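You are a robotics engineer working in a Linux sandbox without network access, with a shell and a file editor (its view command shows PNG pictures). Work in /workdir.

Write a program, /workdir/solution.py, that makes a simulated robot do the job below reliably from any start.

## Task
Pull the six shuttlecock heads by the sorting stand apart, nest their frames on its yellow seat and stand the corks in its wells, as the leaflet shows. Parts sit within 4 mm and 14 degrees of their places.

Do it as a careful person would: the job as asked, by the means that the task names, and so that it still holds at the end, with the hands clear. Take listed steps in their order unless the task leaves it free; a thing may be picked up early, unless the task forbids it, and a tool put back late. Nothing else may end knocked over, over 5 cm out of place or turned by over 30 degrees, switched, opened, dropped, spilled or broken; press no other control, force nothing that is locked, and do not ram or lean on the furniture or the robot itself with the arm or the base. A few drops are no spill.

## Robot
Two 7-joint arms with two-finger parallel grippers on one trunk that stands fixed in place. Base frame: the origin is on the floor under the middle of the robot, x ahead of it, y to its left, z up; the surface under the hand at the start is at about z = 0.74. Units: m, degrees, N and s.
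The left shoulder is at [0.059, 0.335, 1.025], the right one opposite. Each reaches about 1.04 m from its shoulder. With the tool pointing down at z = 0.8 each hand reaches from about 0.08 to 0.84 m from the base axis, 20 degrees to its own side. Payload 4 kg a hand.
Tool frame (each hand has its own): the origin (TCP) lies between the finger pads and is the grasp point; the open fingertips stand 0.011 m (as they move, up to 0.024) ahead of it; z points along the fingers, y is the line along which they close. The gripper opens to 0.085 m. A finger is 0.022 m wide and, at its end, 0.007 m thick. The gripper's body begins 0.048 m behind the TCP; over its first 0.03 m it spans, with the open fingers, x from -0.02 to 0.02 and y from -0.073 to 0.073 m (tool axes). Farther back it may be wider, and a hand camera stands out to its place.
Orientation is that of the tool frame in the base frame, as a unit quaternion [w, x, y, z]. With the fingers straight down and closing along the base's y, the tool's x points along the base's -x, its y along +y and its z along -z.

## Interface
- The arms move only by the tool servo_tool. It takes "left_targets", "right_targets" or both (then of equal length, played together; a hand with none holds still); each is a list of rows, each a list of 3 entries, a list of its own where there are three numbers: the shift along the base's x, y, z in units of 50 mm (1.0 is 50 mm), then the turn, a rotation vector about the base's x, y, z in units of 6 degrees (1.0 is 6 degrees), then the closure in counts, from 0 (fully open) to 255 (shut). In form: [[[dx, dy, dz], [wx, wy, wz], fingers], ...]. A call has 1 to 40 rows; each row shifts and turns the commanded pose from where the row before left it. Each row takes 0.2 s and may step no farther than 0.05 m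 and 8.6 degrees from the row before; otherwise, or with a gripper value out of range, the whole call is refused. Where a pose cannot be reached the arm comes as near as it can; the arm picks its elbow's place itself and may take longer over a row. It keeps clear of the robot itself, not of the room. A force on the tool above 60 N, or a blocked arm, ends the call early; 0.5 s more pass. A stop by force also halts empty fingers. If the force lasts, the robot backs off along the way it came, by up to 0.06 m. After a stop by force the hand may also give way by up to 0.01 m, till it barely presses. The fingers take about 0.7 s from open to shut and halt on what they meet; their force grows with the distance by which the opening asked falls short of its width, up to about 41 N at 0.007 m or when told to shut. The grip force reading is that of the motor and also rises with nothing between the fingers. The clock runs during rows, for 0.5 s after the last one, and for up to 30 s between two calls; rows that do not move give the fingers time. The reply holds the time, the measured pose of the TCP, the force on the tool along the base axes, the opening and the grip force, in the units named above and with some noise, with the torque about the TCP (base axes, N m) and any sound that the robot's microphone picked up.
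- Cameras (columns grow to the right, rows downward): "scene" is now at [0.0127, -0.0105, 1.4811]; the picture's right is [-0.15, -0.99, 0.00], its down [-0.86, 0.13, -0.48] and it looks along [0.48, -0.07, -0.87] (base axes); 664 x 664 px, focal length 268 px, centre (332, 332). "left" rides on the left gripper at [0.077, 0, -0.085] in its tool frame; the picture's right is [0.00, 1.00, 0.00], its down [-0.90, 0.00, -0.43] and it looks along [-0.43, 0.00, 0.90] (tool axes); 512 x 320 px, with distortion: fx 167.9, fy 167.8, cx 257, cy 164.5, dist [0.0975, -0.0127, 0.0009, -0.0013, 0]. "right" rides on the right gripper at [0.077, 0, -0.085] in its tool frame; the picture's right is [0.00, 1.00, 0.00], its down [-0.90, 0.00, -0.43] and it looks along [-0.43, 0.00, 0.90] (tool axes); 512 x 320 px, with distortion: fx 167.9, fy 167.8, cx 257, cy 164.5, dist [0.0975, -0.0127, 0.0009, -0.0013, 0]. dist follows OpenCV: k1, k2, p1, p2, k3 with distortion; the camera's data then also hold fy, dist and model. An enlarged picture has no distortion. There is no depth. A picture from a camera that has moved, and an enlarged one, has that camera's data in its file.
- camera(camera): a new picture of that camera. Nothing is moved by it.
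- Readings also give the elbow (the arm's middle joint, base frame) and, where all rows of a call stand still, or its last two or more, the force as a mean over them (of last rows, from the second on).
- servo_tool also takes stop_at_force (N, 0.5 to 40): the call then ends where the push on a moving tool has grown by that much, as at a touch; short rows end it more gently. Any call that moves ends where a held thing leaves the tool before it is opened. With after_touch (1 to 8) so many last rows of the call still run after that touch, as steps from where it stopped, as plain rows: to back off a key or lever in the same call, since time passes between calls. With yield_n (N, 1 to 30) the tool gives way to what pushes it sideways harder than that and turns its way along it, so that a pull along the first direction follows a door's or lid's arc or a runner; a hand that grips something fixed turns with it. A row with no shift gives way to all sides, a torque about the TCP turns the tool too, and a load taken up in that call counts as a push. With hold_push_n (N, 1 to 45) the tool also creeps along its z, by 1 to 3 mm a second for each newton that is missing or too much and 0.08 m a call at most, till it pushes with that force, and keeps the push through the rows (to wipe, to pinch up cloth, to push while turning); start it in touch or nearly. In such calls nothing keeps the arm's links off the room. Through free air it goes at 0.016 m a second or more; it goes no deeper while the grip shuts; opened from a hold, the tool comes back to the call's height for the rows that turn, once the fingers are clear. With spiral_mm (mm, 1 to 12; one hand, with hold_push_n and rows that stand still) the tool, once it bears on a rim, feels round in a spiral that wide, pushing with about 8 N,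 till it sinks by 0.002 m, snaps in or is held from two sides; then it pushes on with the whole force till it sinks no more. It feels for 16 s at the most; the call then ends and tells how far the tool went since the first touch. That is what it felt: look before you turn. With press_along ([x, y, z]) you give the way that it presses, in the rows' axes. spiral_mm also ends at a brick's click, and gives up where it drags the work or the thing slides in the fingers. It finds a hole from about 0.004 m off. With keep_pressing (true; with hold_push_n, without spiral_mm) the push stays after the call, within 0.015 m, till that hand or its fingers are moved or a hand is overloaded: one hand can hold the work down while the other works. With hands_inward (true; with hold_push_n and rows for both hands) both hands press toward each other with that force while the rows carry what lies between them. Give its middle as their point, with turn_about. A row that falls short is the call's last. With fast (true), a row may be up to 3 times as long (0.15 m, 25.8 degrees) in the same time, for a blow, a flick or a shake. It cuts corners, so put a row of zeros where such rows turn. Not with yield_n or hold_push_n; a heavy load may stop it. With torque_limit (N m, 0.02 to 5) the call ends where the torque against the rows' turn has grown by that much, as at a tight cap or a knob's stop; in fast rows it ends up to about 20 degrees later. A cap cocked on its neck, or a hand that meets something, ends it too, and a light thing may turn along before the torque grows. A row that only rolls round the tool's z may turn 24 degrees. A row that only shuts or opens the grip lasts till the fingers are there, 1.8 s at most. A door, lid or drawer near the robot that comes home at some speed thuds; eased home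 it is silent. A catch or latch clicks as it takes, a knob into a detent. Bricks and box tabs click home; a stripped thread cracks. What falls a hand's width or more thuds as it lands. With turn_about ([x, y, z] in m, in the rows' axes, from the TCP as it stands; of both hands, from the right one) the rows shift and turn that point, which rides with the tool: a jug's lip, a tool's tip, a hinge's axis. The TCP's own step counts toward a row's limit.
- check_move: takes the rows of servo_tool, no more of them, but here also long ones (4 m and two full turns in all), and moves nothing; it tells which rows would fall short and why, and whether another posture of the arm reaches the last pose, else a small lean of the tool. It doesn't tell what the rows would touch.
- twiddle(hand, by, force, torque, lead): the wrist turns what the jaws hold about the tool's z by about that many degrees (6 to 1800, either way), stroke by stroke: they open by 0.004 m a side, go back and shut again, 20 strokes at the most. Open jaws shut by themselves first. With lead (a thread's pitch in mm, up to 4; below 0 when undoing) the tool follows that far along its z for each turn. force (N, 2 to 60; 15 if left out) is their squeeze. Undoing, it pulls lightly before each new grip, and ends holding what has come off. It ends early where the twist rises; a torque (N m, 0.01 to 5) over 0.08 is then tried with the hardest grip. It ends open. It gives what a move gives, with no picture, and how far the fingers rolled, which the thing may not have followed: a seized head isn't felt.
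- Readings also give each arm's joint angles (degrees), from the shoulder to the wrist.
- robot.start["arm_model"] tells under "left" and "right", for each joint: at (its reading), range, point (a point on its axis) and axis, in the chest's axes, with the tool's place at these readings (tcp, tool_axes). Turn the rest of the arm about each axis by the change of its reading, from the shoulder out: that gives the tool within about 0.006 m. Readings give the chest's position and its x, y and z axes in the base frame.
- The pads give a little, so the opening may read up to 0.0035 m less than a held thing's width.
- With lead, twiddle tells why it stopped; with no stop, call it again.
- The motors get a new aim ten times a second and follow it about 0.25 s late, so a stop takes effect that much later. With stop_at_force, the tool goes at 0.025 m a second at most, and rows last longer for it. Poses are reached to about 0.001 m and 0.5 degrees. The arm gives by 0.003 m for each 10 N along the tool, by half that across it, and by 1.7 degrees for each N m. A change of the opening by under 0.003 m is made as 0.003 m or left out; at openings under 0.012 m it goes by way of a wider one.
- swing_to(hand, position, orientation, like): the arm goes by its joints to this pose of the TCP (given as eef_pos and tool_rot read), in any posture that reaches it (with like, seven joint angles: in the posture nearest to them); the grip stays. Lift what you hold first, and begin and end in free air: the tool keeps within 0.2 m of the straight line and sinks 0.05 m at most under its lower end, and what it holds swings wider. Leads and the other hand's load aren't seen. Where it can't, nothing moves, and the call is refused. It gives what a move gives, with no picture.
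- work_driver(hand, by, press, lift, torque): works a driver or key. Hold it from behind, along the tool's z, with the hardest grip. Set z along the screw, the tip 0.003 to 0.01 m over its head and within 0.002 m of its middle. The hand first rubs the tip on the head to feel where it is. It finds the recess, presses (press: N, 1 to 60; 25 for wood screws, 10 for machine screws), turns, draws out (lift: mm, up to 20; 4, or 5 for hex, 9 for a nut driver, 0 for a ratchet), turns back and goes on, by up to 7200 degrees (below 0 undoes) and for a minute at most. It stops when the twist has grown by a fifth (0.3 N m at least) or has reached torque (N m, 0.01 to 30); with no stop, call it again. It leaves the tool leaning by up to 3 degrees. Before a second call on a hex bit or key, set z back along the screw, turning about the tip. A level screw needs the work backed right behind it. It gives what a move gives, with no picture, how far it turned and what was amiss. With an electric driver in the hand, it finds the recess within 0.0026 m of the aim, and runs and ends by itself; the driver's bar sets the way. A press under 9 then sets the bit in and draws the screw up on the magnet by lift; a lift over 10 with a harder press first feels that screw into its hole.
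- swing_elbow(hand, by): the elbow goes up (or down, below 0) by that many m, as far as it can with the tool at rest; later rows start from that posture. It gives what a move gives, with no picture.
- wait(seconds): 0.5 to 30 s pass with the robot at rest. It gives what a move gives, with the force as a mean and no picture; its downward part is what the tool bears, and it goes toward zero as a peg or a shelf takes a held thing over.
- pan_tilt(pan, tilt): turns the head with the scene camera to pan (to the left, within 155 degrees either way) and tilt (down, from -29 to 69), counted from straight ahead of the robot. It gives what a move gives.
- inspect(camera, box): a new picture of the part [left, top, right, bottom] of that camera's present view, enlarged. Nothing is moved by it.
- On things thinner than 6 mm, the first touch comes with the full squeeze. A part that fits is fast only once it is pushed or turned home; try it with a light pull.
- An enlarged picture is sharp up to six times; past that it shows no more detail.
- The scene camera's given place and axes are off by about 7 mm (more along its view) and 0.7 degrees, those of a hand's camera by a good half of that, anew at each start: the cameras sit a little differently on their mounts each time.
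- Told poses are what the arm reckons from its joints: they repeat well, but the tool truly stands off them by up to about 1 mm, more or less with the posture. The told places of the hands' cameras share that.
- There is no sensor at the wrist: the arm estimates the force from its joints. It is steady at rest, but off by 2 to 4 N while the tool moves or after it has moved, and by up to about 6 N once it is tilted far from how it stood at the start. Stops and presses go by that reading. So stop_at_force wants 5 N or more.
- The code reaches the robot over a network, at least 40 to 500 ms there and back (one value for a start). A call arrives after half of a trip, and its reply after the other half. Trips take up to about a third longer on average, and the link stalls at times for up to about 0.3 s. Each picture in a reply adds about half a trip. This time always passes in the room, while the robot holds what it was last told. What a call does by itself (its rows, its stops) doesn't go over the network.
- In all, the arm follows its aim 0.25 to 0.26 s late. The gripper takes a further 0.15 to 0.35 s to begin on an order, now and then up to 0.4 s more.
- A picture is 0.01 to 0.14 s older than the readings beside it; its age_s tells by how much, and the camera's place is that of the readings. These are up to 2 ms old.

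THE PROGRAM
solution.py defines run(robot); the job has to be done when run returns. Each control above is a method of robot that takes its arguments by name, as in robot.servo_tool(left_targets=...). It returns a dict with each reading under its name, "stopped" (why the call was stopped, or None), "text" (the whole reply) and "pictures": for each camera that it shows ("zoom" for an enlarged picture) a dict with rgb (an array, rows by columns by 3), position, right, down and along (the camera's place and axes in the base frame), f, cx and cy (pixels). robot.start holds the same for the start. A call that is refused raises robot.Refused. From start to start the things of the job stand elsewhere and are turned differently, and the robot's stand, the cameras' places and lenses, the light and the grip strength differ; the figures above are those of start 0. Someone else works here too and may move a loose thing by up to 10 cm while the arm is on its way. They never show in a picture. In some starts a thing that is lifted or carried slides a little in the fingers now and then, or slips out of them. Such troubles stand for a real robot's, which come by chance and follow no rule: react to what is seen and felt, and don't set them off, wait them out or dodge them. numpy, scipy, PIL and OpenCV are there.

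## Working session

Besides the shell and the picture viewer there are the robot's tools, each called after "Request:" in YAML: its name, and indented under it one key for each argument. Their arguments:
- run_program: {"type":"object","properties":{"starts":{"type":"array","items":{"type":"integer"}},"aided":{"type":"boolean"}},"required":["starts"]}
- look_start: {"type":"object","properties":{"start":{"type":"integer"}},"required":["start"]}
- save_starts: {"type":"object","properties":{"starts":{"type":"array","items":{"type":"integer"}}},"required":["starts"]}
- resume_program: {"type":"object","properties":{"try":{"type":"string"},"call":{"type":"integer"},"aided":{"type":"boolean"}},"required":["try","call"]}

Start 0 reads:
time: 0.0
left_eef_pos: [0.5101, 0.1866, 0.9905]
left_tool_rot: [0.001, 0.0, 1.0, 0.0]
left_wrist_force: [0.0, 0.0, 0.0]
left_ft_torque: [0.0, 0.0, 0.0]
left_gripper_width: 0.0853
left_grip_force: 0.0
left_joint angles: [-9.1, 31.2, -43.5, 83.9, 21.9, 73.5, 143.6]
left_elbow: [0.27, 0.371, 1.3871]
right_eef_pos: [0.5137, -0.1788, 1.0054]
right_tool_rot: [0.001, 0.0, 1.0, 0.0]
right_wrist_force: [0.0, 0.0, 0.0]
right_ft_torque: [0.0, 0.0, 0.0]
right_gripper_width: 0.0853
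right_grip_force: 0.1
right_joint angles: [-9.8, 32.3, -47.3, 80.9, 23.8, 77.0, 141.6]
right_elbow: [0.2771, -0.375, 1.383]
chest position: [-0.0001, 0.0001, 1.0248]
chest axes: [[1.0, 0.0004, 0.0], [-0.0004, 1.0, 0.0], [0.0, 0.0, 1.0]]
head pan, tilt: [-8.7, 61.0]
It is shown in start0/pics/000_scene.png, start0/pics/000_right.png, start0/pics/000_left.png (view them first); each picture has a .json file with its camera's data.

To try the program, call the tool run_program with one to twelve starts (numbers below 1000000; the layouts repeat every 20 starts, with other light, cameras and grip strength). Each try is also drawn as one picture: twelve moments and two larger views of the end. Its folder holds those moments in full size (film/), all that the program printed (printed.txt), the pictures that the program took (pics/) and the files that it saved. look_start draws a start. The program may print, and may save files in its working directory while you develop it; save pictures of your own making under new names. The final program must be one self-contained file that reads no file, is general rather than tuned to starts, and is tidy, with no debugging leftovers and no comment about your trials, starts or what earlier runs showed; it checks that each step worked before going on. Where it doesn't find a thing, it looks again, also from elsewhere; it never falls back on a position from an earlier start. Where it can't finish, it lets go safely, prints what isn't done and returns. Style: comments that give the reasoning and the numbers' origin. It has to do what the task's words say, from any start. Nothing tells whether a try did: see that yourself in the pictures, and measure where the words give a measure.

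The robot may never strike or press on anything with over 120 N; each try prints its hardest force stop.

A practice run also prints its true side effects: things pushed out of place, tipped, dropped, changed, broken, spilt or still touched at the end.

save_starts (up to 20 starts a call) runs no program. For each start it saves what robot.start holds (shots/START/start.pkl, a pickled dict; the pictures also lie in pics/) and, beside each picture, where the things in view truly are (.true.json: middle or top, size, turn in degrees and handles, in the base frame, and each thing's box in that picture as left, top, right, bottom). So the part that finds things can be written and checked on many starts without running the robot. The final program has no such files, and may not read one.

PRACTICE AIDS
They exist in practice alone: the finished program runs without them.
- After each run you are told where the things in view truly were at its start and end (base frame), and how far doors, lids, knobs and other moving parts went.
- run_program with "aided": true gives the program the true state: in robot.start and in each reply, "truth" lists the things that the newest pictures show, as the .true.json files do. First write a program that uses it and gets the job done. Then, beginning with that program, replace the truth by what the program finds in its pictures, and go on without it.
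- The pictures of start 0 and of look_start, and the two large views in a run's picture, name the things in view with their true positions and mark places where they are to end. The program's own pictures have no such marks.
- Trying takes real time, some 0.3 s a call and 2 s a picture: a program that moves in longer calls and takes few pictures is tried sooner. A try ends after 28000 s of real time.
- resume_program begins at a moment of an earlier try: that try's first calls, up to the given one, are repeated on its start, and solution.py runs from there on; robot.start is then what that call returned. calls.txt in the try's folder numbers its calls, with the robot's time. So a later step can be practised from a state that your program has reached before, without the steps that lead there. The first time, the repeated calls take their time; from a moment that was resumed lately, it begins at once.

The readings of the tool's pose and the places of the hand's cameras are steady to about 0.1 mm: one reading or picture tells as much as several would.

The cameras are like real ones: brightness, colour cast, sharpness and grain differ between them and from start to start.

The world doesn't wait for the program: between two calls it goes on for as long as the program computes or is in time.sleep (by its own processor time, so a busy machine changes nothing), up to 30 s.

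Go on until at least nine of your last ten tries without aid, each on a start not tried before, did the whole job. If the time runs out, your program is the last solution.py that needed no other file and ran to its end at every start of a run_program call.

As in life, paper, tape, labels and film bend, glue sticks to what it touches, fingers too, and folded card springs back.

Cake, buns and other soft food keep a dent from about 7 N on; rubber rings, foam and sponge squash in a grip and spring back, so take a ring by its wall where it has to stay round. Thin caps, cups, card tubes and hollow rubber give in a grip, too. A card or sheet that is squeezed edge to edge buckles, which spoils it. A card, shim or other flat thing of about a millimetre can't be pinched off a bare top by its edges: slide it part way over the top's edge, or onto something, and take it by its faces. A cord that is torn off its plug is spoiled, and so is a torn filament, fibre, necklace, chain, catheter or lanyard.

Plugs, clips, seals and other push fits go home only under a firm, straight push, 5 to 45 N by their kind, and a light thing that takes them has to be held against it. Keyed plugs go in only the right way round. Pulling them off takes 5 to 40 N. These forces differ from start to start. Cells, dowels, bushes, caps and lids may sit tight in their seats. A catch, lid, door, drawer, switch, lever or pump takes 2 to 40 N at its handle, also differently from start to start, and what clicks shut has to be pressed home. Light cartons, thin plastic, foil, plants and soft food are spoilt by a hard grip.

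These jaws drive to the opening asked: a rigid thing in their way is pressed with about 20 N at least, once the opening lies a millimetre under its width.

```bash
cd /workdir; ls -laR . | head -50; for f in start0/pics/*.json; do echo $f; cat $f; echo; done; nproc; python3 -c "import numpy, scipy, cv2; print(numpy.__version__, scipy.__version__, cv2.__version__)"
```

```text
.:
total 16
drwxr-xr-x  4 agent agent 4096 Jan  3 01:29 .
drwxr-xr-x 22 root  root  4096 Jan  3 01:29 ..
drwxr-xr-x  2 agent agent 4096 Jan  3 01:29 pics
drwxr-xr-x  3 agent agent 4096 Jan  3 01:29 start0

./pics:
total 8
drwxr-xr-x 2 agent agent 4096 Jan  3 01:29 .
drwxr-xr-x 4 agent agent 4096 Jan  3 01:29 ..

./start0:
total 12
drwxr-xr-x 3 agent agent 4096 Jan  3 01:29 .
drwxr-xr-x 4 agent agent 4096 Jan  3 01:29 ..
drwxr-xr-x 2 agent agent 4096 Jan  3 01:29 pics

./start0/pics:
total 1140
drwxr-xr-x 2 agent agent   4096 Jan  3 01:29 .
drwxr-xr-x 3 agent agent   4096 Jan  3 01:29 ..
-rw-r--r-- 1 agent agent    276 Jan  1  1970 000_left.json
-rw-r--r-- 1 agent agent 248558 Jan  1  1970 000_left.png
-rw-r--r-- 1 agent agent    273 Jan  1  1970 000_right.json
-rw-r--r-- 1 agent agent 206829 Jan  1  1970 000_right.png
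-rw-r--r-- 1 agent agent    200 Jan  1  1970 000_scene.json
-rw-r--r-- 1 agent agent 687327 Jan  1  1970 000_scene.png
start0/pics/000_left.json
{"position": [0.4332, 0.1875, 1.0751], "right": [-0.0009, 1.0, -0.0007], "down": [0.9026, 0.0011, 0.4304], "along": [0.4304, -0.0003, -0.9026], "f": 167.9, "cx": 257.0, "cy": 164.5, "fy": 167.8, "dist": [0.0975, -0.0127, 0.0009, -0.0013, 0], "model": "radial", "age_s": 0.023}
start0/pics/000_right.json
{"position": [0.4365, -0.1786, 1.09], "right": [-0.0004, 1.0, 0.0001], "down": [0.9025, 0.0003, 0.4308], "along": [0.4308, 0.0002, -0.9025], "f": 167.9, "cx": 257.0, "cy": 164.5, "fy": 167.8, "dist": [0.0975, -0.0127, 0.0009, -0.0013, 0], "model": "radial", "age_s": 0.026}
start0/pics/000_scene.json
{"position": [0.0127, -0.0105, 1.4811], "right": [-0.1508, -0.9886, 0.0], "down": [-0.8646, 0.1319, -0.4849], "along": [0.4794, -0.0731, -0.8746], "f": 268.1, "cx": 332.0, "cy": 332.0, "age_s": 0.043}
2
2.3.5 1.16.1 4.12.0
```

View /workdir/start0/pics/000_scene.png

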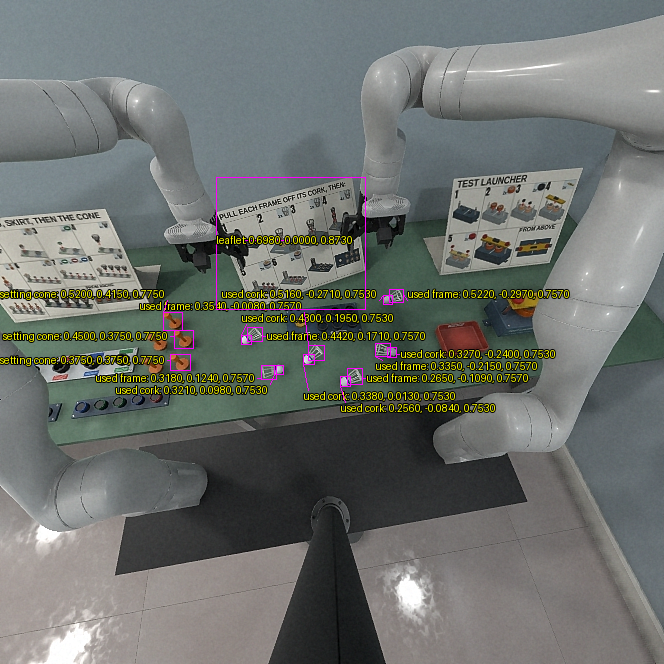

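View /workdir/start0/pics/000_right.png

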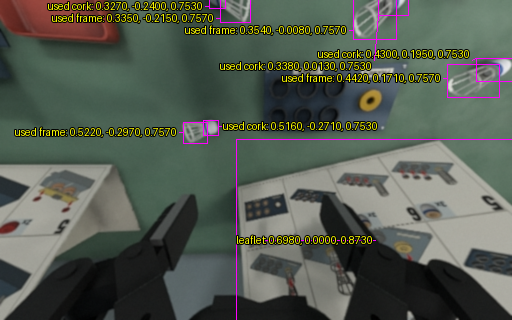

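View /workdir/start0/pics/000_left.png

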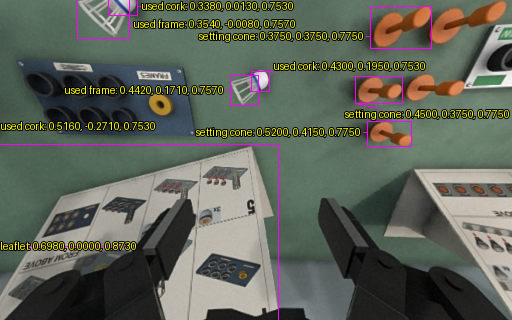

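Request:
save_starts:
  starts: [0,1,2,3,4,5,6,7,8,9,10,11,12,13,14,15,16,17,18,19]

```text
shots/0: start.pkl, pics/000_scene.true.json, pics/000_right.true.json, pics/000_left.true.json
shots/1: start.pkl, pics/000_scene.true.json, pics/000_right.true.json, pics/000_left.true.json
shots/2: start.pkl, pics/000_scene.true.json, pics/000_right.true.json, pics/000_left.true.json
shots/3: start.pkl, pics/000_scene.true.json, pics/000_right.true.json, pics/000_left.true.json
shots/4: start.pkl, pics/000_scene.true.json, pics/000_right.true.json, pics/000_left.true.json
shots/5: start.pkl, pics/000_scene.true.json, pics/000_right.true.json, pics/000_left.true.json
shots/6: start.pkl, pics/000_scene.true.json, pics/000_right.true.json, pics/000_left.true.json
shots/7: start.pkl, pics/000_scene.true.json, pics/000_right.true.json, pics/000_left.true.json
shots/8: start.pkl, pics/000_scene.true.json, pics/000_right.true.json, pics/000_left.true.json
shots/9: start.pkl, pics/000_scene.true.json, pics/000_right.true.json, pics/000_left.true.json
shots/10: start.pkl, pics/000_scene.true.json, pics/000_right.true.json, pics/000_left.true.json
shots/11: start.pkl, pics/000_scene.true.json, pics/000_right.true.json, pics/000_left.true.json
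shots/12: start.pkl, pics/000_scene.true.json, pics/000_right.true.json, pics/000_left.true.json
shots/13: start.pkl, pics/000_scene.true.json, pics/000_right.true.json, pics/000_left.true.json
shots/14: start.pkl, pics/000_scene.true.json, pics/000_right.true.json, pics/000_left.true.json
shots/15: start.pkl, pics/000_scene.true.json, pics/000_right.true.json, pics/000_left.true.json
shots/16: start.pkl, pics/000_scene.true.json, pics/000_right.true.json, pics/000_left.true.json
shots/17: start.pkl, pics/000_scene.true.json, pics/000_right.true.json, pics/000_left.true.json
shots/18: start.pkl, pics/000_scene.true.json, pics/000_right.true.json, pics/000_left.true.json
shots/19: start.pkl, pics/000_scene.true.json, pics/000_right.true.json, pics/000_left.true.json
```

```bash
cd /workdir; ls -R shots | head -30; cat shots/0/pics/*scene.true.json; python3 -c "
import pickle
d=pickle.load(open('shots/0/start.pkl','rb'))
for k,v in d.items():
    if k!='pictures': print(k,v)
print({k:{a:(b if a!='rgb' else b.shape) for a,b in v.items()} for k,v in d['pictures'].items()})
"
```

```text
shots:
0
1
10
11
12
13
14
15
16
17
18
19
2
3
4
5
6
7
8
9

shots/0:
pics
start.pkl

shots/0/pics:
000_left.json
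000_left.png
000_left.true.json
{"time_s": 0.0, "things": [{"name": "used cork", "centre": [0.43, 0.195, 0.753], "size": [0.026, 0.026, 0.023], "yaw": -63.0, "tilt": 82, "foot_top_z": [0.738, 0.767], "box": [241, 335, 251, 344]}, {"name": "used frame", "centre": [0.442, 0.171, 0.757], "size": [0.039, 0.039, 0.04], "yaw": -63.0, "tilt": 82, "foot_top_z": [0.734, 0.779], "box": [247, 327, 262, 341]}, {"name": "used cork", "centre": [0.321, 0.098, 0.753], "size": [0.026, 0.026, 0.023], "yaw": 97.0, "tilt": 82, "foot_top_z": [0.738, 0.767], "box": [274, 365, 283, 374]}, {"name": "used frame", "centre": [0.318, 0.124, 0.757], "size": [0.039, 0.039, 0.04], "yaw": 97.0, "tilt": 82, "foot_top_z": [0.734, 0.779], "box": [261, 365, 276, 379]}, {"name": "used cork", "centre": [0.338, 0.013, 0.753], "size": [0.026, 0.026, 0.023], "yaw": -54.0, "tilt": 82, "foot_top_z": [0.738, 0.767], "box": [303, 354, 314, 364]}, {"name": "used frame", "centre": [0.354, -0.008, 0.757], "size": [0.039, 0.039, 0.04], "yaw": -54.0, "tilt": 82, "foot_top_z": [0.734, 0.779], "box": [308, 345, 324, 360]}, {"name": "used cork", "centre": [0.256, -0.084, 0.753], "size": [0.026, 0.026, 0.023], "yaw": -71.0, "tilt": 82, "foot_top_z": [0.738, 0.767], "box": [340, 376, 350, 386]}, {"name": "used frame", "centre": [0.265, -0.109, 0.757], "size": [0.039, 0.039, 0.04], "yaw": -71.0, "tilt": 82, "foot_top_z": [0.734, 0.779], "box": [347, 368, 362, 384]}, {"name": "used cork", "centre": [0.327, -0.24, 0.753], "size": [0.026, 0.026, 0.023], "yaw": 72.0, "tilt": 82, "foot_top_z": [0.738, 0.767], "box": [387, 347, 396, 357]}, {"name": "used frame", "centre": [0.335, -0.215, 0.757], "size": [0.039, 0.039, 0.04], "yaw": 72.0, "tilt": 82, "foot_top_z": [0.734, 0.779], "box": [375, 343, 390, 356]}, {"name": "used cork", "centre":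 [0.516, -0.271, 0.753], "size": [0.026, 0.026, 0.023], "yaw": -77.0, "tilt": 82, "foot_top_z": [0.738, 0.767], "box": [383, 295, 392, 304]}, {"name": "used frame", "centre": [0.522, -0.297, 0.757], "size": [0.039, 0.039, 0.04], "yaw": -77.0, "tilt": 82, "foot_top_z": [0.734, 0.779], "box": [389, 289, 403, 302]}, {"name": "setting cone", "centre": [0.45, 0.375, 0.775], "size": [0.037, 0.037, 0.07], "yaw": 90.0, "tilt": 0, "foot_top_z": [0.74, 0.81], "box": [174, 330, 193, 348]}, {"name": "leaflet", "centre": [0.698, 0.0, 0.873], "size": [0.42, 0.193, 0.265], "yaw": -74.0, "tilt": 0, "foot_top_z": [0.74, 1.005], "box": [216, 177, 365, 309]}, {"name": "setting cone", "centre": [0.52, 0.415, 0.775], "size": [0.037, 0.037, 0.07], "yaw": 90.0, "tilt": 0, "foot_top_z": [0.74, 0.81], "box": [163, 312, 182, 330]}, {"name": "setting cone", "centre": [0.375, 0.375, 0.775], "size": [0.037, 0.037, 0.07], "yaw": 90.0, "tilt": 0, "foot_top_z": [0.74, 0.81], "box": [170, 354, 190, 370]}]}stopped None
text time: 0.0
left_eef_pos: [0.5101, 0.1866, 0.9905]
left_tool_rot: [0.001, 0.0, 1.0, 0.0]
left_wrist_force: [0.0, 0.0, 0.0]
left_ft_torque: [0.0, 0.0, 0.0]
left_gripper_width: 0.0853
left_grip_force: 0.0
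left_joint angles: [-9.1, 31.2, -43.5, 83.9, 21.9, 73.5, 143.6]
left_elbow: [0.27, 0.371, 1.3871]
right_eef_pos: [0.5137, -0.1788, 1.0054]
right_tool_rot: [0.001, 0.0, 1.0, 0.0]
right_wrist_force: [0.0, 0.0, 0.0]
right_ft_torque: [0.0, 0.0, 0.0]
right_gripper_width: 0.0853
right_grip_force: 0.1
right_joint angles: [-9.8, 32.3, -47.3, 80.9, 23.8, 77.0, 141.6]
right_elbow: [0.2771, -0.375, 1.383]
chest position: [-0.0001, 0.0001, 1.0248]
chest axes: [[1.0, 0.0004, 0.0], [-0.0004, 1.0, 0.0], [0.0, 0.0, 1.0]]
head pan, tilt: [-8.7, 61.0]
time 0.0
left_eef_pos [0.5101, 0.1866, 0.9905]
left_tool_rot [0.001, 0.0, 1.0, 0.0]
left_wrist_force [0.0, 0.0, 0.0]
left_ft_torque [0.0, 0.0, 0.0]
left_gripper_width 0.0853
left_grip_force 0.0
left_joint angles [-9.1, 31.2, -43.5, 83.9, 21.9, 73.5, 143.6]
left_elbow [0.27, 0.371, 1.3871]
right_eef_pos [0.5137, -0.1788, 1.0054]
right_tool_rot [0.001, 0.0, 1.0, 0.0]
right_wrist_force [0.0, 0.0, 0.0]
right_ft_torque [0.0, 0.0, 0.0]
right_gripper_width 0.0853
right_grip_force 0.1
right_joint angles [-9.8, 32.3, -47.3, 80.9, 23.8, 77.0, 141.6]
right_elbow [0.2771, -0.375, 1.383]
chest position [-0.0001, 0.0001, 1.0248]
chest axes [[1.0, 0.0004, 0.0], [-0.0004, 1.0, 0.0], [0.0, 0.0, 1.0]]
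head pan, tilt [-8.7, 61.0]
arm_model {'left': {'at': [-9.12, 31.21, -43.51, 83.93, 21.86, 73.47, 143.57], 'range': [[-175.0, 175.0], [-126.0, 126.0], [-175.0, 175.0], [2.0, 145.0], [-175.0, 175.0], [-117.0, 117.0], [-175.0, 175.0]], 'point': [[0.06, 0.33, -0.1284], [0.0591, 0.3353, 0.0], [0.1658, 0.3589, 0.1799], [0.2704, 0.371, 0.3621], [0.4283, 0.2471, 0.3054], [0.5099, 0.1867, 0.2754], [0.51, 0.1865, 0.1079]], 'axis': [[0.0, 0.0, -1.0], [-0.1585, 0.9874, 0.0], [0.5116, 0.0822, 0.8553], [0.4664, 0.8094, -0.3567], [0.7716, -0.5695, -0.2833], [0.5939, 0.8045, 0.0004], [0.0013, -0.0005, -1.0]], 'slides': [False, False, False, False, False, False, False], 'tcp': [0.5102, 0.1864, -0.0341], 'tool_axes': [[-1.0, 0.0001, -0.0013], [0.0001, 1.0, -0.0005], [0.0013, -0.0005, -1.0]]}, 'right': {'at': [-9.75, 32.32, -47.34, 80.89, 23.84, 76.97, 141.56], 'range': [[-175.0, 175.0], [-126.0, 126.0], [-175.0, 175.0], [2.0, 145.0], [-175.0, 175.0], [-117.0, 117.0], [-175.0, 175.0]], 'point': [[0.06, -0.33, -0.1284], [0.0591, -0.3353, 0.0], [0.1689, -0.3606, 0.1778], [0.2766, -0.3748, 0.3581], [0.4325, -0.2436, 0.3139], [0.5133, -0.1793, 0.2902], [0.5135, -0.1791, 0.1227]], 'axis': [[0.0, 0.0, 1.0], [0.1694, 0.9856, 0.0], [-0.5269, 0.0906, -0.8451], [-0.4977, 0.7731, 0.3932], [-0.7637, -0.6056, 0.2239], [-0.6215, 0.7835, -0.0007], [-0.0016, -0.0004, 1.0]], 'slides': [False, False, False, False, False, False, False], 'tcp': [0.5137, -0.1791, -0.0193], 'tool_axes': [[-1.0, 0.0002, -0.0016], [0.0002, 1.0, 0.0004], [0.0016, 0.0004, -1.0]]}}
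{'scene': {'position': array([ 0.0127, -0.0105,  1.4811]), 'right': array([-0.1508, -0.9886,  0.    ]), 'down': array([-0.8646,  0.1319, -0.4849]), 'along': array([ 0.4794, -0.0731, -0.8746]), 'f': 268.1, 'cx': 332.0, 'cy': 332.0, 'age_s': 0.043, 'rgb': (664, 664, 3)}, 'right': {'position': array([ 0.4365, -0.1786,  1.09  ]), 'right': array([-4.e-04,  1.e+00,  1.e-04]), 'down': array([9.025e-01, 3.000e-04, 4.308e-01]), 'along': array([ 4.308e-01,  2.000e-04, -9.025e-01]), 'f': 167.9, 'cx': 257.0, 'cy': 164.5, 'fy': 167.8, 'dist': array([ 0.0975, -0.0127,  0.0009, -0.0013,  0.    ]), 'model': 'radial', 'age_s': 0.026, 'rgb': (320, 512, 3)}, 'left': {'position': array([0.4332, 0.1875, 1.0751]), 'right': array([-9.e-04,  1.e+00, -7.e-04]), 'down': array([0.9026, 0.0011, 0.4304]), 'along': array([ 4.304e-01, -3.000e-04, -9.026e-01]), 'f': 167.9, 'cx': 257.0, 'cy': 164.5, 'fy': 167.8, 'dist': array([ 0.0975, -0.0127,  0.0009, -0.0013,  0.    ]), 'model': 'radial', 'age_s': 0.023, 'rgb': (320, 512, 3)}}
```

```bash
cd /workdir; cat > solution.py <<'EOF'
import numpy as np
def run(robot):
    r = robot.inspect(camera="scene", box=[210,160,370,320])
    print(r['text'])
    r = robot.inspect(camera="scene", box=[230,270,420,400])
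    print(r['text'])
    r = robot.inspect(camera="left", box=[0,40,200,165])
    print(r['text'])
    r = robot.inspect(camera="left", box=[210,60,290,120])
    print(r['text'])
    # move arms aside
    r = robot.servo_tool(left_targets=[[[-0.4,0.6,0.3],[0,0,0],0]]*6, right_targets=[[[-0.4,-0.6,0.3],[0,0,0],0]]*6)
    print(r['text'])
    r = robot.inspect(camera="scene", box=[210,160,370,320])
    r = robot.inspect(camera="scene", box=[210,180,320,290])
    r = robot.inspect(camera="scene", box=[265,170,375,280])
    r = robot.inspect(camera="scene", box=[225,225,335,335])
    r = robot.inspect(camera="scene", box=[265,210,375,320])
    r = robot.inspect(camera="scene", box=[270,280,380,390])
EOF
python3 -c "
import json
for s in range(20):
    d=json.load(open(f'shots/{s}/pics/000_scene.true.json'))
    print(s)
    for t in d['things']:
        if t['name']!='used frame':print('   ',t['name'],t['centre'],t['yaw'],t['tilt'], t['size'])
"
```

```text
0
    used cork [0.43, 0.195, 0.753] -63.0 82 [0.026, 0.026, 0.023]
    used cork [0.321, 0.098, 0.753] 97.0 82 [0.026, 0.026, 0.023]
    used cork [0.338, 0.013, 0.753] -54.0 82 [0.026, 0.026, 0.023]
    used cork [0.256, -0.084, 0.753] -71.0 82 [0.026, 0.026, 0.023]
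    used cork [0.327, -0.24, 0.753] 72.0 82 [0.026, 0.026, 0.023]
    used cork [0.516, -0.271, 0.753] -77.0 82 [0.026, 0.026, 0.023]
    setting cone [0.45, 0.375, 0.775] 90.0 0 [0.037, 0.037, 0.07]
    leaflet [0.698, 0.0, 0.873] -74.0 0 [0.42, 0.193, 0.265]
    setting cone [0.52, 0.415, 0.775] 90.0 0 [0.037, 0.037, 0.07]
    setting cone [0.375, 0.375, 0.775] 90.0 0 [0.037, 0.037, 0.07]
1
    used cork [0.457, 0.207, 0.753] -36.0 82 [0.026, 0.026, 0.023]
    used cork [0.39, -0.004, 0.753] 92.0 82 [0.026, 0.026, 0.023]
    used cork [0.316, 0.113, 0.753] -102.0 82 [0.026, 0.026, 0.023]
    used cork [0.343, -0.053, 0.753] -86.0 82 [0.026, 0.026, 0.023]
    used cork [0.285, -0.222, 0.753] 47.0 82 [0.026, 0.026, 0.023]
    used cork [0.485, -0.181, 0.753] -74.0 82 [0.026, 0.026, 0.023]
    leaflet [0.686, -0.047, 0.873] -73.0 0 [0.42, 0.193, 0.265]
    setting cone [0.45, 0.375, 0.775] 90.0 0 [0.037, 0.037, 0.07]
    setting cone [0.52, 0.415, 0.775] 90.0 0 [0.037, 0.037, 0.07]
    setting cone [0.375, 0.375, 0.775] 90.0 0 [0.037, 0.037, 0.07]
2
    used cork [0.543, 0.141, 0.753] -73.0 82 [0.026, 0.026, 0.023]
    used cork [0.47, 0.022, 0.753] 77.0 82 [0.026, 0.026, 0.023]
    used cork [0.393, -0.078, 0.753] -46.0 82 [0.026, 0.026, 0.023]
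    used cork [0.457, -0.163, 0.753] -110.0 82 [0.026, 0.026, 0.023]
    used cork [0.367, -0.269, 0.753] 87.0 82 [0.026, 0.026, 0.023]
    used cork [0.439, -0.301, 0.753] -34.0 82 [0.026, 0.026, 0.023]
    setting cone [0.55, 0.325, 0.775] 90.0 0 [0.037, 0.037, 0.07]
    setting cone [0.475, 0.325, 0.775] 90.0 0 [0.037, 0.037, 0.07]
    scrap tray [0.44, -0.51, 0.755] -90.0 0 [0.13, 0.1, 0.03]
    leaflet [0.795, 0.023, 0.873] -103.0 0 [0.42, 0.193, 0.265]
3
    used cork [0.5, 0.093, 0.753] -14.0 82 [0.026, 0.026, 0.023]
    used cork [0.424, 0.188, 0.753] 56.0 82 [0.026, 0.026, 0.023]
    used cork [0.257, 0.034, 0.753] -61.0 82 [0.026, 0.026, 0.023]
    used cork [0.35, -0.017, 0.753] -97.0 82 [0.026, 0.026, 0.023]
    used cork [0.345, -0.178, 0.753] 62.0 82 [0.026, 0.026, 0.023]
    used cork [0.484, -0.228, 0.753] -33.0 82 [0.026, 0.026, 0.023]
    setting cone [0.45, 0.375, 0.775] 90.0 0 [0.037, 0.037, 0.07]
    setting cone [0.52, 0.415, 0.775] 90.0 0 [0.037, 0.037, 0.07]
    setting cone [0.375, 0.375, 0.775] 90.0 0 [0.037, 0.037, 0.07]
    leaflet [0.731, 0.0, 0.873] -102.0 0 [0.42, 0.193, 0.265]
4
    used cork [0.495, 0.265, 0.753] -49.0 82 [0.026, 0.026, 0.023]
    used cork [0.419, 0.279, 0.753] 103.0 82 [0.026, 0.026, 0.023]
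    used cork [0.306, 0.182, 0.753] -85.0 82 [0.026, 0.026, 0.023]
    used cork [0.449, 0.066, 0.753] -97.0 82 [0.026, 0.026, 0.023]
    used cork [0.41, -0.072, 0.753] 63.0 82 [0.026, 0.026, 0.023]
    used cork [0.604, -0.028, 0.753] -49.0 82 [0.026, 0.026, 0.023]
    setting cone [0.5, 0.525, 0.775] 90.0 0 [0.037, 0.037, 0.07]
    setting cone [0.425, 0.525, 0.775] 90.0 0 [0.037, 0.037, 0.07]
    setting cone [0.57, 0.565, 0.775] 90.0 0 [0.037, 0.037, 0.07]
    setting cone [0.5, 0.6, 0.775] 90.0 0 [0.037, 0.037, 0.07]
5
    used cork [0.566, 0.271, 0.753] -70.0 82 [0.026, 0.026, 0.023]
    used cork [0.475, 0.221, 0.753] 62.0 82 [0.026, 0.026, 0.023]
    used cork [0.397, 0.137, 0.753] -101.0 82 [0.026, 0.026, 0.023]
    used cork [0.431, -0.067, 0.753] -66.0 82 [0.026, 0.026, 0.023]
    used cork [0.433, -0.277, 0.753] 80.0 82 [0.026, 0.026, 0.023]
    used cork [0.615, -0.178, 0.753] -68.0 82 [0.026, 0.026, 0.023]
    setting cone [0.5, 0.425, 0.775] 90.0 0 [0.037, 0.037, 0.07]
    setting cone [0.425, 0.425, 0.775] 90.0 0 [0.037, 0.037, 0.07]
    leaflet [0.764, 0.095, 0.873] -85.0 0 [0.42, 0.193, 0.265]
    scrap tray [0.39, -0.41, 0.755] -90.0 0 [0.13, 0.1, 0.03]
6
    used cork [0.468, 0.11, 0.753] -82.0 82 [0.026, 0.026, 0.023]
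    used cork [0.362, 0.107, 0.753] 38.0 82 [0.026, 0.026, 0.023]
    used cork [0.315, 0.033, 0.753] -105.0 82 [0.026, 0.026, 0.023]
    used cork [0.308, -0.127, 0.753] -138.0 82 [0.026, 0.026, 0.023]
    used cork [0.33, -0.247, 0.753] 40.0 82 [0.026, 0.026, 0.023]
    used cork [0.579, -0.225, 0.753] -25.0 82 [0.026, 0.026, 0.023]
    leaflet [0.706, 0.025, 0.873] -94.0 0 [0.42, 0.193, 0.265]
    setting cone [0.45, 0.325, 0.775] 90.0 0 [0.037, 0.037, 0.07]
    setting cone [0.375, 0.325, 0.775] 90.0 0 [0.037, 0.037, 0.07]
    scrap tray [0.34, -0.51, 0.755] -90.0 0 [0.13, 0.1, 0.03]
7
    used cork [0.561, 0.185, 0.753] -25.0 82 [0.026, 0.026, 0.023]
    used cork [0.281, 0.079, 0.753] 83.0 82 [0.026, 0.026, 0.023]
    used cork [0.27, -0.032, 0.753] -41.0 82 [0.026, 0.026, 0.023]
    used cork [0.366, -0.052, 0.753] -92.0 82 [0.026, 0.026, 0.023]
    used cork [0.28, -0.188, 0.753] 51.0 82 [0.026, 0.026, 0.023]
    used cork [0.521, -0.228, 0.753] -48.0 82 [0.026, 0.026, 0.023]
    setting cone [0.45, 0.375, 0.775] 90.0 0 [0.037, 0.037, 0.07]
    setting cone [0.375, 0.375, 0.775] 90.0 0 [0.037, 0.037, 0.07]
    setting cone [0.52, 0.415, 0.775] 90.0 0 [0.037, 0.037, 0.07]
    setting cone [0.45, 0.45, 0.775] 90.0 0 [0.037, 0.037, 0.07]
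8
    used cork [0.417, 0.301, 0.753] -30.0 82 [0.026, 0.026, 0.023]
    used cork [0.433, 0.181, 0.753] 44.0 82 [0.026, 0.026, 0.023]
    used cork [0.384, 0.029, 0.753] -101.0 82 [0.026, 0.026, 0.023]
    used cork [0.307, 0.001, 0.753] -109.0 82 [0.026, 0.026, 0.023]
    used cork [0.346, -0.198, 0.753] 69.0 82 [0.026, 0.026, 0.023]
    used cork [0.443, -0.176, 0.753] -35.0 82 [0.026, 0.026, 0.023]
    setting cone [0.45, 0.475, 0.775] 90.0 0 [0.037, 0.037, 0.07]
    setting cone [0.52, 0.515, 0.775] 90.0 0 [0.037, 0.037, 0.07]
    setting cone [0.375, 0.475, 0.775] 90.0 0 [0.037, 0.037, 0.07]
    setting cone [0.45, 0.55, 0.775] 90.0 0 [0.037, 0.037, 0.07]
9
    used cork [0.484, 0.32, 0.753] -60.0 82 [0.026, 0.026, 0.023]
    used cork [0.381, 0.163, 0.753] 78.0 82 [0.026, 0.026, 0.023]
    used cork [0.279, 0.144, 0.753] -73.0 82 [0.026, 0.026, 0.023]
    used cork [0.253, 0.058, 0.753] -81.0 82 [0.026, 0.026, 0.023]
    used cork [0.36, -0.109, 0.753] 66.0 82 [0.026, 0.026, 0.023]
    used cork [0.471, -0.108, 0.753] -33.0 82 [0.026, 0.026, 0.023]
    setting cone [0.52, 0.515, 0.775] 90.0 0 [0.037, 0.037, 0.07]
    setting cone [0.45, 0.475, 0.775] 90.0 0 [0.037, 0.037, 0.07]
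    setting cone [0.45, 0.55, 0.775] 90.0 0 [0.037, 0.037, 0.07]
    setting cone [0.375, 0.475, 0.775] 90.0 0 [0.037, 0.037, 0.07]
10
    used cork [0.63, 0.236, 0.753] -53.0 82 [0.026, 0.026, 0.023]
    used cork [0.538, 0.25, 0.753] 44.0 82 [0.026, 0.026, 0.023]
    used cork [0.523, 0.027, 0.753] -55.0 82 [0.026, 0.026, 0.023]
    used cork [0.402, 0.037, 0.753] -70.0 82 [0.026, 0.026, 0.023]
    used cork [0.41, -0.091, 0.753] 52.0 82 [0.026, 0.026, 0.023]
    used cork [0.49, -0.154, 0.753] -48.0 82 [0.026, 0.026, 0.023]
    setting cone [0.525, 0.425, 0.775] 90.0 0 [0.037, 0.037, 0.07]
    setting cone [0.6, 0.425, 0.775] 90.0 0 [0.037, 0.037, 0.07]
    setting cone [0.525, 0.5, 0.775] 90.0 0 [0.037, 0.037, 0.07]
    red speed band [0.435, 0.484, 0.759] 90.0 0 [0.027, 0.027, 0.006]
11
    used cork [0.55, 0.345, 0.753] -47.0 82 [0.026, 0.026, 0.023]
    used cork [0.411, 0.247, 0.753] 48.0 82 [0.026, 0.026, 0.023]
    used cork [0.357, 0.18, 0.753] -85.0 82 [0.026, 0.026, 0.023]
    used cork [0.483, 0.147, 0.753] -130.0 82 [0.026, 0.026, 0.023]
    used cork [0.464, -0.102, 0.753] 98.0 82 [0.026, 0.026, 0.023]
    used cork [0.561, -0.128, 0.753] -19.0 82 [0.026, 0.026, 0.023]
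    setting cone [0.55, 0.525, 0.775] 90.0 0 [0.037, 0.037, 0.07]
    setting cone [0.475, 0.525, 0.775] 90.0 0 [0.037, 0.037, 0.07]
    setting cone [0.62, 0.565, 0.775] 90.0 0 [0.037, 0.037, 0.07]
    setting cone [0.55, 0.6, 0.775] 90.0 0 [0.037, 0.037, 0.07]
12
    used cork [0.555, 0.126, 0.753] -71.0 82 [0.026, 0.026, 0.023]
    used cork [0.298, 0.057, 0.753] 34.0 82 [0.026, 0.026, 0.023]
    used cork [0.333, -0.045, 0.753] -57.0 82 [0.026, 0.026, 0.023]
    used cork [0.336, -0.153, 0.753] -114.0 82 [0.026, 0.026, 0.023]
    used cork [0.405, -0.224, 0.753] 57.0 82 [0.026, 0.026, 0.023]
    used cork [0.438, -0.296, 0.753] -22.0 82 [0.026, 0.026, 0.023]
    setting cone [0.5, 0.325, 0.775] 90.0 0 [0.037, 0.037, 0.07]
    leaflet [0.704, -0.174, 0.873] -98.0 0 [0.42, 0.193, 0.265]
    setting cone [0.425, 0.325, 0.775] 90.0 0 [0.037, 0.037, 0.07]
    setting cone [0.57, 0.365, 0.775] 90.0 0 [0.037, 0.037, 0.07]
13
    used cork [0.576, 0.311, 0.753] -65.0 82 [0.026, 0.026, 0.023]
    used cork [0.425, 0.236, 0.753] 48.0 82 [0.026, 0.026, 0.023]
    used cork [0.516, 0.175, 0.753] -68.0 82 [0.026, 0.026, 0.023]
    used cork [0.506, 0.049, 0.753] -124.0 82 [0.026, 0.026, 0.023]
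    used cork [0.467, -0.084, 0.753] 22.0 82 [0.026, 0.026, 0.023]
    used cork [0.64, -0.071, 0.753] -14.0 82 [0.026, 0.026, 0.023]
    setting cone [0.6, 0.525, 0.775] 90.0 0 [0.037, 0.037, 0.07]
    setting cone [0.525, 0.525, 0.775] 90.0 0 [0.037, 0.037, 0.07]
    setting cone [0.67, 0.565, 0.775] 90.0 0 [0.037, 0.037, 0.07]
    setting cone [0.6, 0.6, 0.775] 90.0 0 [0.037, 0.037, 0.07]
14
    used cork [0.57, 0.093, 0.753] -45.0 82 [0.026, 0.026, 0.023]
    used cork [0.453, 0.099, 0.753] 74.0 82 [0.026, 0.026, 0.023]
    used cork [0.467, 0.006, 0.753] -43.0 82 [0.026, 0.026, 0.023]
    used cork [0.512, -0.107, 0.753] -109.0 82 [0.026, 0.026, 0.023]
    used cork [0.494, -0.246, 0.753] 85.0 82 [0.026, 0.026, 0.023]
    used cork [0.6, -0.295, 0.753] -56.0 82 [0.026, 0.026, 0.023]
    setting cone [0.525, 0.325, 0.775] 90.0 0 [0.037, 0.037, 0.07]
    setting cone [0.6, 0.325, 0.775] 90.0 0 [0.037, 0.037, 0.07]
    setting cone [0.525, 0.4, 0.775] 90.0 0 [0.037, 0.037, 0.07]
    red speed band [0.435, 0.384, 0.759] 90.0 0 [0.027, 0.027, 0.006]
15
    used cork [0.581, 0.272, 0.753] -80.0 82 [0.026, 0.026, 0.023]
    used cork [0.397, 0.25, 0.753] 57.0 82 [0.026, 0.026, 0.023]
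    used cork [0.451, 0.214, 0.753] -89.0 82 [0.026, 0.026, 0.023]
    used cork [0.473, 0.103, 0.753] -143.0 82 [0.026, 0.026, 0.023]
    used cork [0.516, -0.115, 0.753] 89.0 82 [0.026, 0.026, 0.023]
    used cork [0.59, -0.105, 0.753] -65.0 82 [0.026, 0.026, 0.023]
    setting cone [0.525, 0.525, 0.775] 90.0 0 [0.037, 0.037, 0.07]
    setting cone [0.6, 0.525, 0.775] 90.0 0 [0.037, 0.037, 0.07]
    red speed band [0.435, 0.584, 0.759] 90.0 0 [0.027, 0.027, 0.006]
    setting cone [0.525, 0.6, 0.775] 90.0 0 [0.037, 0.037, 0.07]
16
    used cork [0.624, 0.207, 0.753] -30.0 82 [0.026, 0.026, 0.023]
    used cork [0.456, 0.209, 0.753] 46.0 82 [0.026, 0.026, 0.023]
    used cork [0.39, 0.089, 0.753] -71.0 82 [0.026, 0.026, 0.023]
    used cork [0.455, -0.025, 0.753] -100.0 82 [0.026, 0.026, 0.023]
    used cork [0.417, -0.168, 0.753] 28.0 82 [0.026, 0.026, 0.023]
    used cork [0.624, -0.199, 0.753] -23.0 82 [0.026, 0.026, 0.023]
    setting cone [0.475, 0.425, 0.775] 90.0 0 [0.037, 0.037, 0.07]
    setting cone [0.55, 0.425, 0.775] 90.0 0 [0.037, 0.037, 0.07]
    setting cone [0.475, 0.5, 0.775] 90.0 0 [0.037, 0.037, 0.07]
    red speed band [0.385, 0.484, 0.759] 90.0 0 [0.027, 0.027, 0.006]
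17
    used cork [0.489, 0.163, 0.753] -40.0 82 [0.026, 0.026, 0.023]
    used cork [0.367, 0.058, 0.753] 99.0 82 [0.026, 0.026, 0.023]
    used cork [0.445, -0.012, 0.753] -95.0 82 [0.026, 0.026, 0.023]
    used cork [0.475, -0.106, 0.753] -100.0 82 [0.026, 0.026, 0.023]
    used cork [0.442, -0.323, 0.753] 54.0 82 [0.026, 0.026, 0.023]
    used cork [0.586, -0.259, 0.753] -47.0 82 [0.026, 0.026, 0.023]
    setting cone [0.475, 0.325, 0.775] 90.0 0 [0.037, 0.037, 0.07]
    scrap tray [0.44, -0.51, 0.755] -90.0 0 [0.13, 0.1, 0.03]
    setting cone [0.55, 0.325, 0.775] 90.0 0 [0.037, 0.037, 0.07]
    red thumb nut [0.49, -0.65, 0.864] -90.0 0 [0.03, 0.03, 0.015]
18
    used cork [0.556, 0.254, 0.753] -52.0 82 [0.026, 0.026, 0.023]
    used cork [0.344, 0.18, 0.753] 91.0 82 [0.026, 0.026, 0.023]
    used cork [0.415, 0.098, 0.753] -53.0 82 [0.026, 0.026, 0.023]
    used cork [0.446, -0.007, 0.753] -118.0 82 [0.026, 0.026, 0.023]
    used cork [0.351, -0.238, 0.753] 47.0 82 [0.026, 0.026, 0.023]
    used cork [0.576, -0.15, 0.753] -70.0 82 [0.026, 0.026, 0.023]
    setting cone [0.5, 0.425, 0.775] 90.0 0 [0.037, 0.037, 0.07]
    setting cone [0.425, 0.425, 0.775] 90.0 0 [0.037, 0.037, 0.07]
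    setting cone [0.57, 0.465, 0.775] 90.0 0 [0.037, 0.037, 0.07]
    setting cone [0.5, 0.5, 0.775] 90.0 0 [0.037, 0.037, 0.07]
19
    used cork [0.426, 0.117, 0.753] -50.0 82 [0.026, 0.026, 0.023]
    used cork [0.276, 0.1, 0.753] 79.0 82 [0.026, 0.026, 0.023]
    used cork [0.297, -0.017, 0.753] -84.0 82 [0.026, 0.026, 0.023]
    used cork [0.366, -0.132, 0.753] -77.0 82 [0.026, 0.026, 0.023]
    used cork [0.27, -0.13, 0.753] 24.0 82 [0.026, 0.026, 0.023]
    used cork [0.543, -0.212, 0.753] -67.0 82 [0.026, 0.026, 0.023]
    setting cone [0.45, 0.375, 0.775] 90.0 0 [0.037, 0.037, 0.07]
    setting cone [0.375, 0.375, 0.775] 90.0 0 [0.037, 0.037, 0.07]
    setting cone [0.52, 0.415, 0.775] 90.0 0 [0.037, 0.037, 0.07]
    setting cone [0.45, 0.45, 0.775] 90.0 0 [0.037, 0.037, 0.07]
```

Request:
run_program:
  starts: [0]
  aided: true

```text
start 0: the program ran to its end; ended at 5 s after 11 calls; force stops 0; side effects: none; picture: runs/002_start0/film.png
truly, at the start (base frame, m): used cork middle [0.43, 0.195, 0.753], turned -63.0 degrees; used frame middle [0.442, 0.171, 0.757], turned -63.0 degrees; used cork middle [0.321, 0.098, 0.753], turned 97.0 degrees; used frame middle [0.318, 0.124, 0.757], turned 97.0 degrees; used cork middle [0.338, 0.013, 0.753], turned -54.0 degrees; used frame middle [0.354, -0.008, 0.757], turned -54.0 degrees; used cork middle [0.256, -0.084, 0.753], turned -71.0 degrees; used frame middle [0.265, -0.109, 0.757], turned -71.0 degrees; used cork middle [0.327, -0.24, 0.753], turned 72.0 degrees; used frame middle [0.335, -0.215, 0.757], turned 72.0 degrees; used cork middle [0.516, -0.271, 0.753], turned -77.0 degrees; used frame middle [0.522, -0.297, 0.757], turned -77.0 degrees; setting cone middle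 [0.45, 0.375, 0.775], turned 90.0 degrees; leaflet middle [0.698, 0.0, 0.873], turned -74.0 degrees; setting cone middle [0.52, 0.415, 0.775], turned 90.0 degrees; setting cone middle [0.375, 0.375, 0.775], turned 90.0 degrees
truly, at the end (base frame, m): used cork middle [0.43, 0.195, 0.753], turned -63.0 degrees; used frame middle [0.442, 0.171, 0.757], turned -63.0 degrees; used cork middle [0.321, 0.098, 0.753], turned 97.0 degrees; used frame middle [0.318, 0.124, 0.757], turned 97.0 degrees; used cork middle [0.338, 0.013, 0.753], turned -54.0 degrees; used frame middle [0.354, -0.008, 0.757], turned -54.0 degrees; used cork middle [0.256, -0.084, 0.753], turned -71.0 degrees; used frame middle [0.265, -0.109, 0.757], turned -71.0 degrees; used cork middle [0.327, -0.24, 0.753], turned 72.0 degrees; used frame middle [0.335, -0.215, 0.757], turned 72.0 degrees; used cork middle [0.516, -0.271, 0.753], turned -77.0 degrees; used frame middle [0.522, -0.297, 0.757], turned -77.0 degrees; setting cone middle [0.375, 0.375, 0.775], turned 90.0 degrees; setting cone middle [0.45, 0.375, 0.775], turned 90.0 degrees; setting cone middle [0.375, 0.45, 0.775], turned 90.0 degrees; red thumb nut middle [0.39, -0.6, 0.864], turned -90.0 degrees
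4.15 times; it has an f, cx and cy of its own
3.49 times; it has an f, cx and cy of its own
2.69 times; it has an f, cx and cy of its own
5.58 times; it has an f, cx and cy of its own
time: 3.2
left_eef_pos: [0.3902, 0.367, 1.0804]
left_tool_rot: [0.002, 0.0, 1.0, 0.0]
left_wrist_force: [1.1, -0.5, 1.7]
left_ft_torque: [0.18, 0.34, 0.09]
left_gripper_width: 0.0853
left_grip_force: 0.1
left_joint angles: [-65.7, 10.4, -68.9, 95.7, 9.8, 80.5, 175.5]
left_elbow: [0.0799, 0.3982, 1.44]
right_eef_pos: [0.3938, -0.3585, 1.0955]
right_tool_rot: [0.002, 0.0, 1.0, 0.001]
right_wrist_force: [0.4, 0.3, 1.3]
right_ft_torque: [-0.26, 0.0, 0.11]
right_gripper_width: 0.0853
right_grip_force: 0.0
right_joint angles: [-62.1, 9.6, -66.1, 92.8, 8.8, 83.1, 175.3]
right_elbow: [0.0819, -0.391, 1.4411]
left joints allow a turn about the tool's z of: [60.0, -360.0]
right joints allow a turn about the tool's z of: [360.0, -50.0]
chest position: [-0.0001, 0.0001, 1.0248]
chest axes: [[1.0, 0.0, 0.0], [0.0, 1.0, 0.0], [0.0, 0.0, 1.0]]
head pan, tilt: [-8.7, 61.0]
```

```bash
cd /workdir; ls -R runs | head -60; cat runs/002_start0/calls.txt
```

```text
runs:
002_start0

runs/002_start0:
calls.txt
film
film.png
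pics
printed.txt
solution.py

runs/002_start0/film:
00_0s.png
01_0s.png
02_0s.png
03_0s.png
04_0s.png
05_0s.png
06_5s.png
07_5s.png
08_5s.png
09_5s.png
10_5s.png
11_5s.png

runs/002_start0/pics:
000_left.json
000_left.png
000_right.json
000_right.png
000_scene.json
000_scene.png
001_zoom.json
001_zoom.png
002_zoom.json
002_zoom.png
003_zoom.json
003_zoom.png
004_zoom.json
004_zoom.png
006_zoom.json
006_zoom.png
007_zoom.json
007_zoom.png
008_zoom.json
008_zoom.png
009_zoom.json
009_zoom.png
010_zoom.json
010_zoom.png
011_zoom.json
011_zoom.png
1 0.1 s inspect
2 0.4 s inspect
3 0.7 s inspect
4 0.9 s inspect
5 3.2 s servo_tool
6 3.4 s inspect
7 3.7 s inspect
8 3.9 s inspect
9 4.2 s inspect
10 4.5 s inspect
11 4.8 s inspect
```

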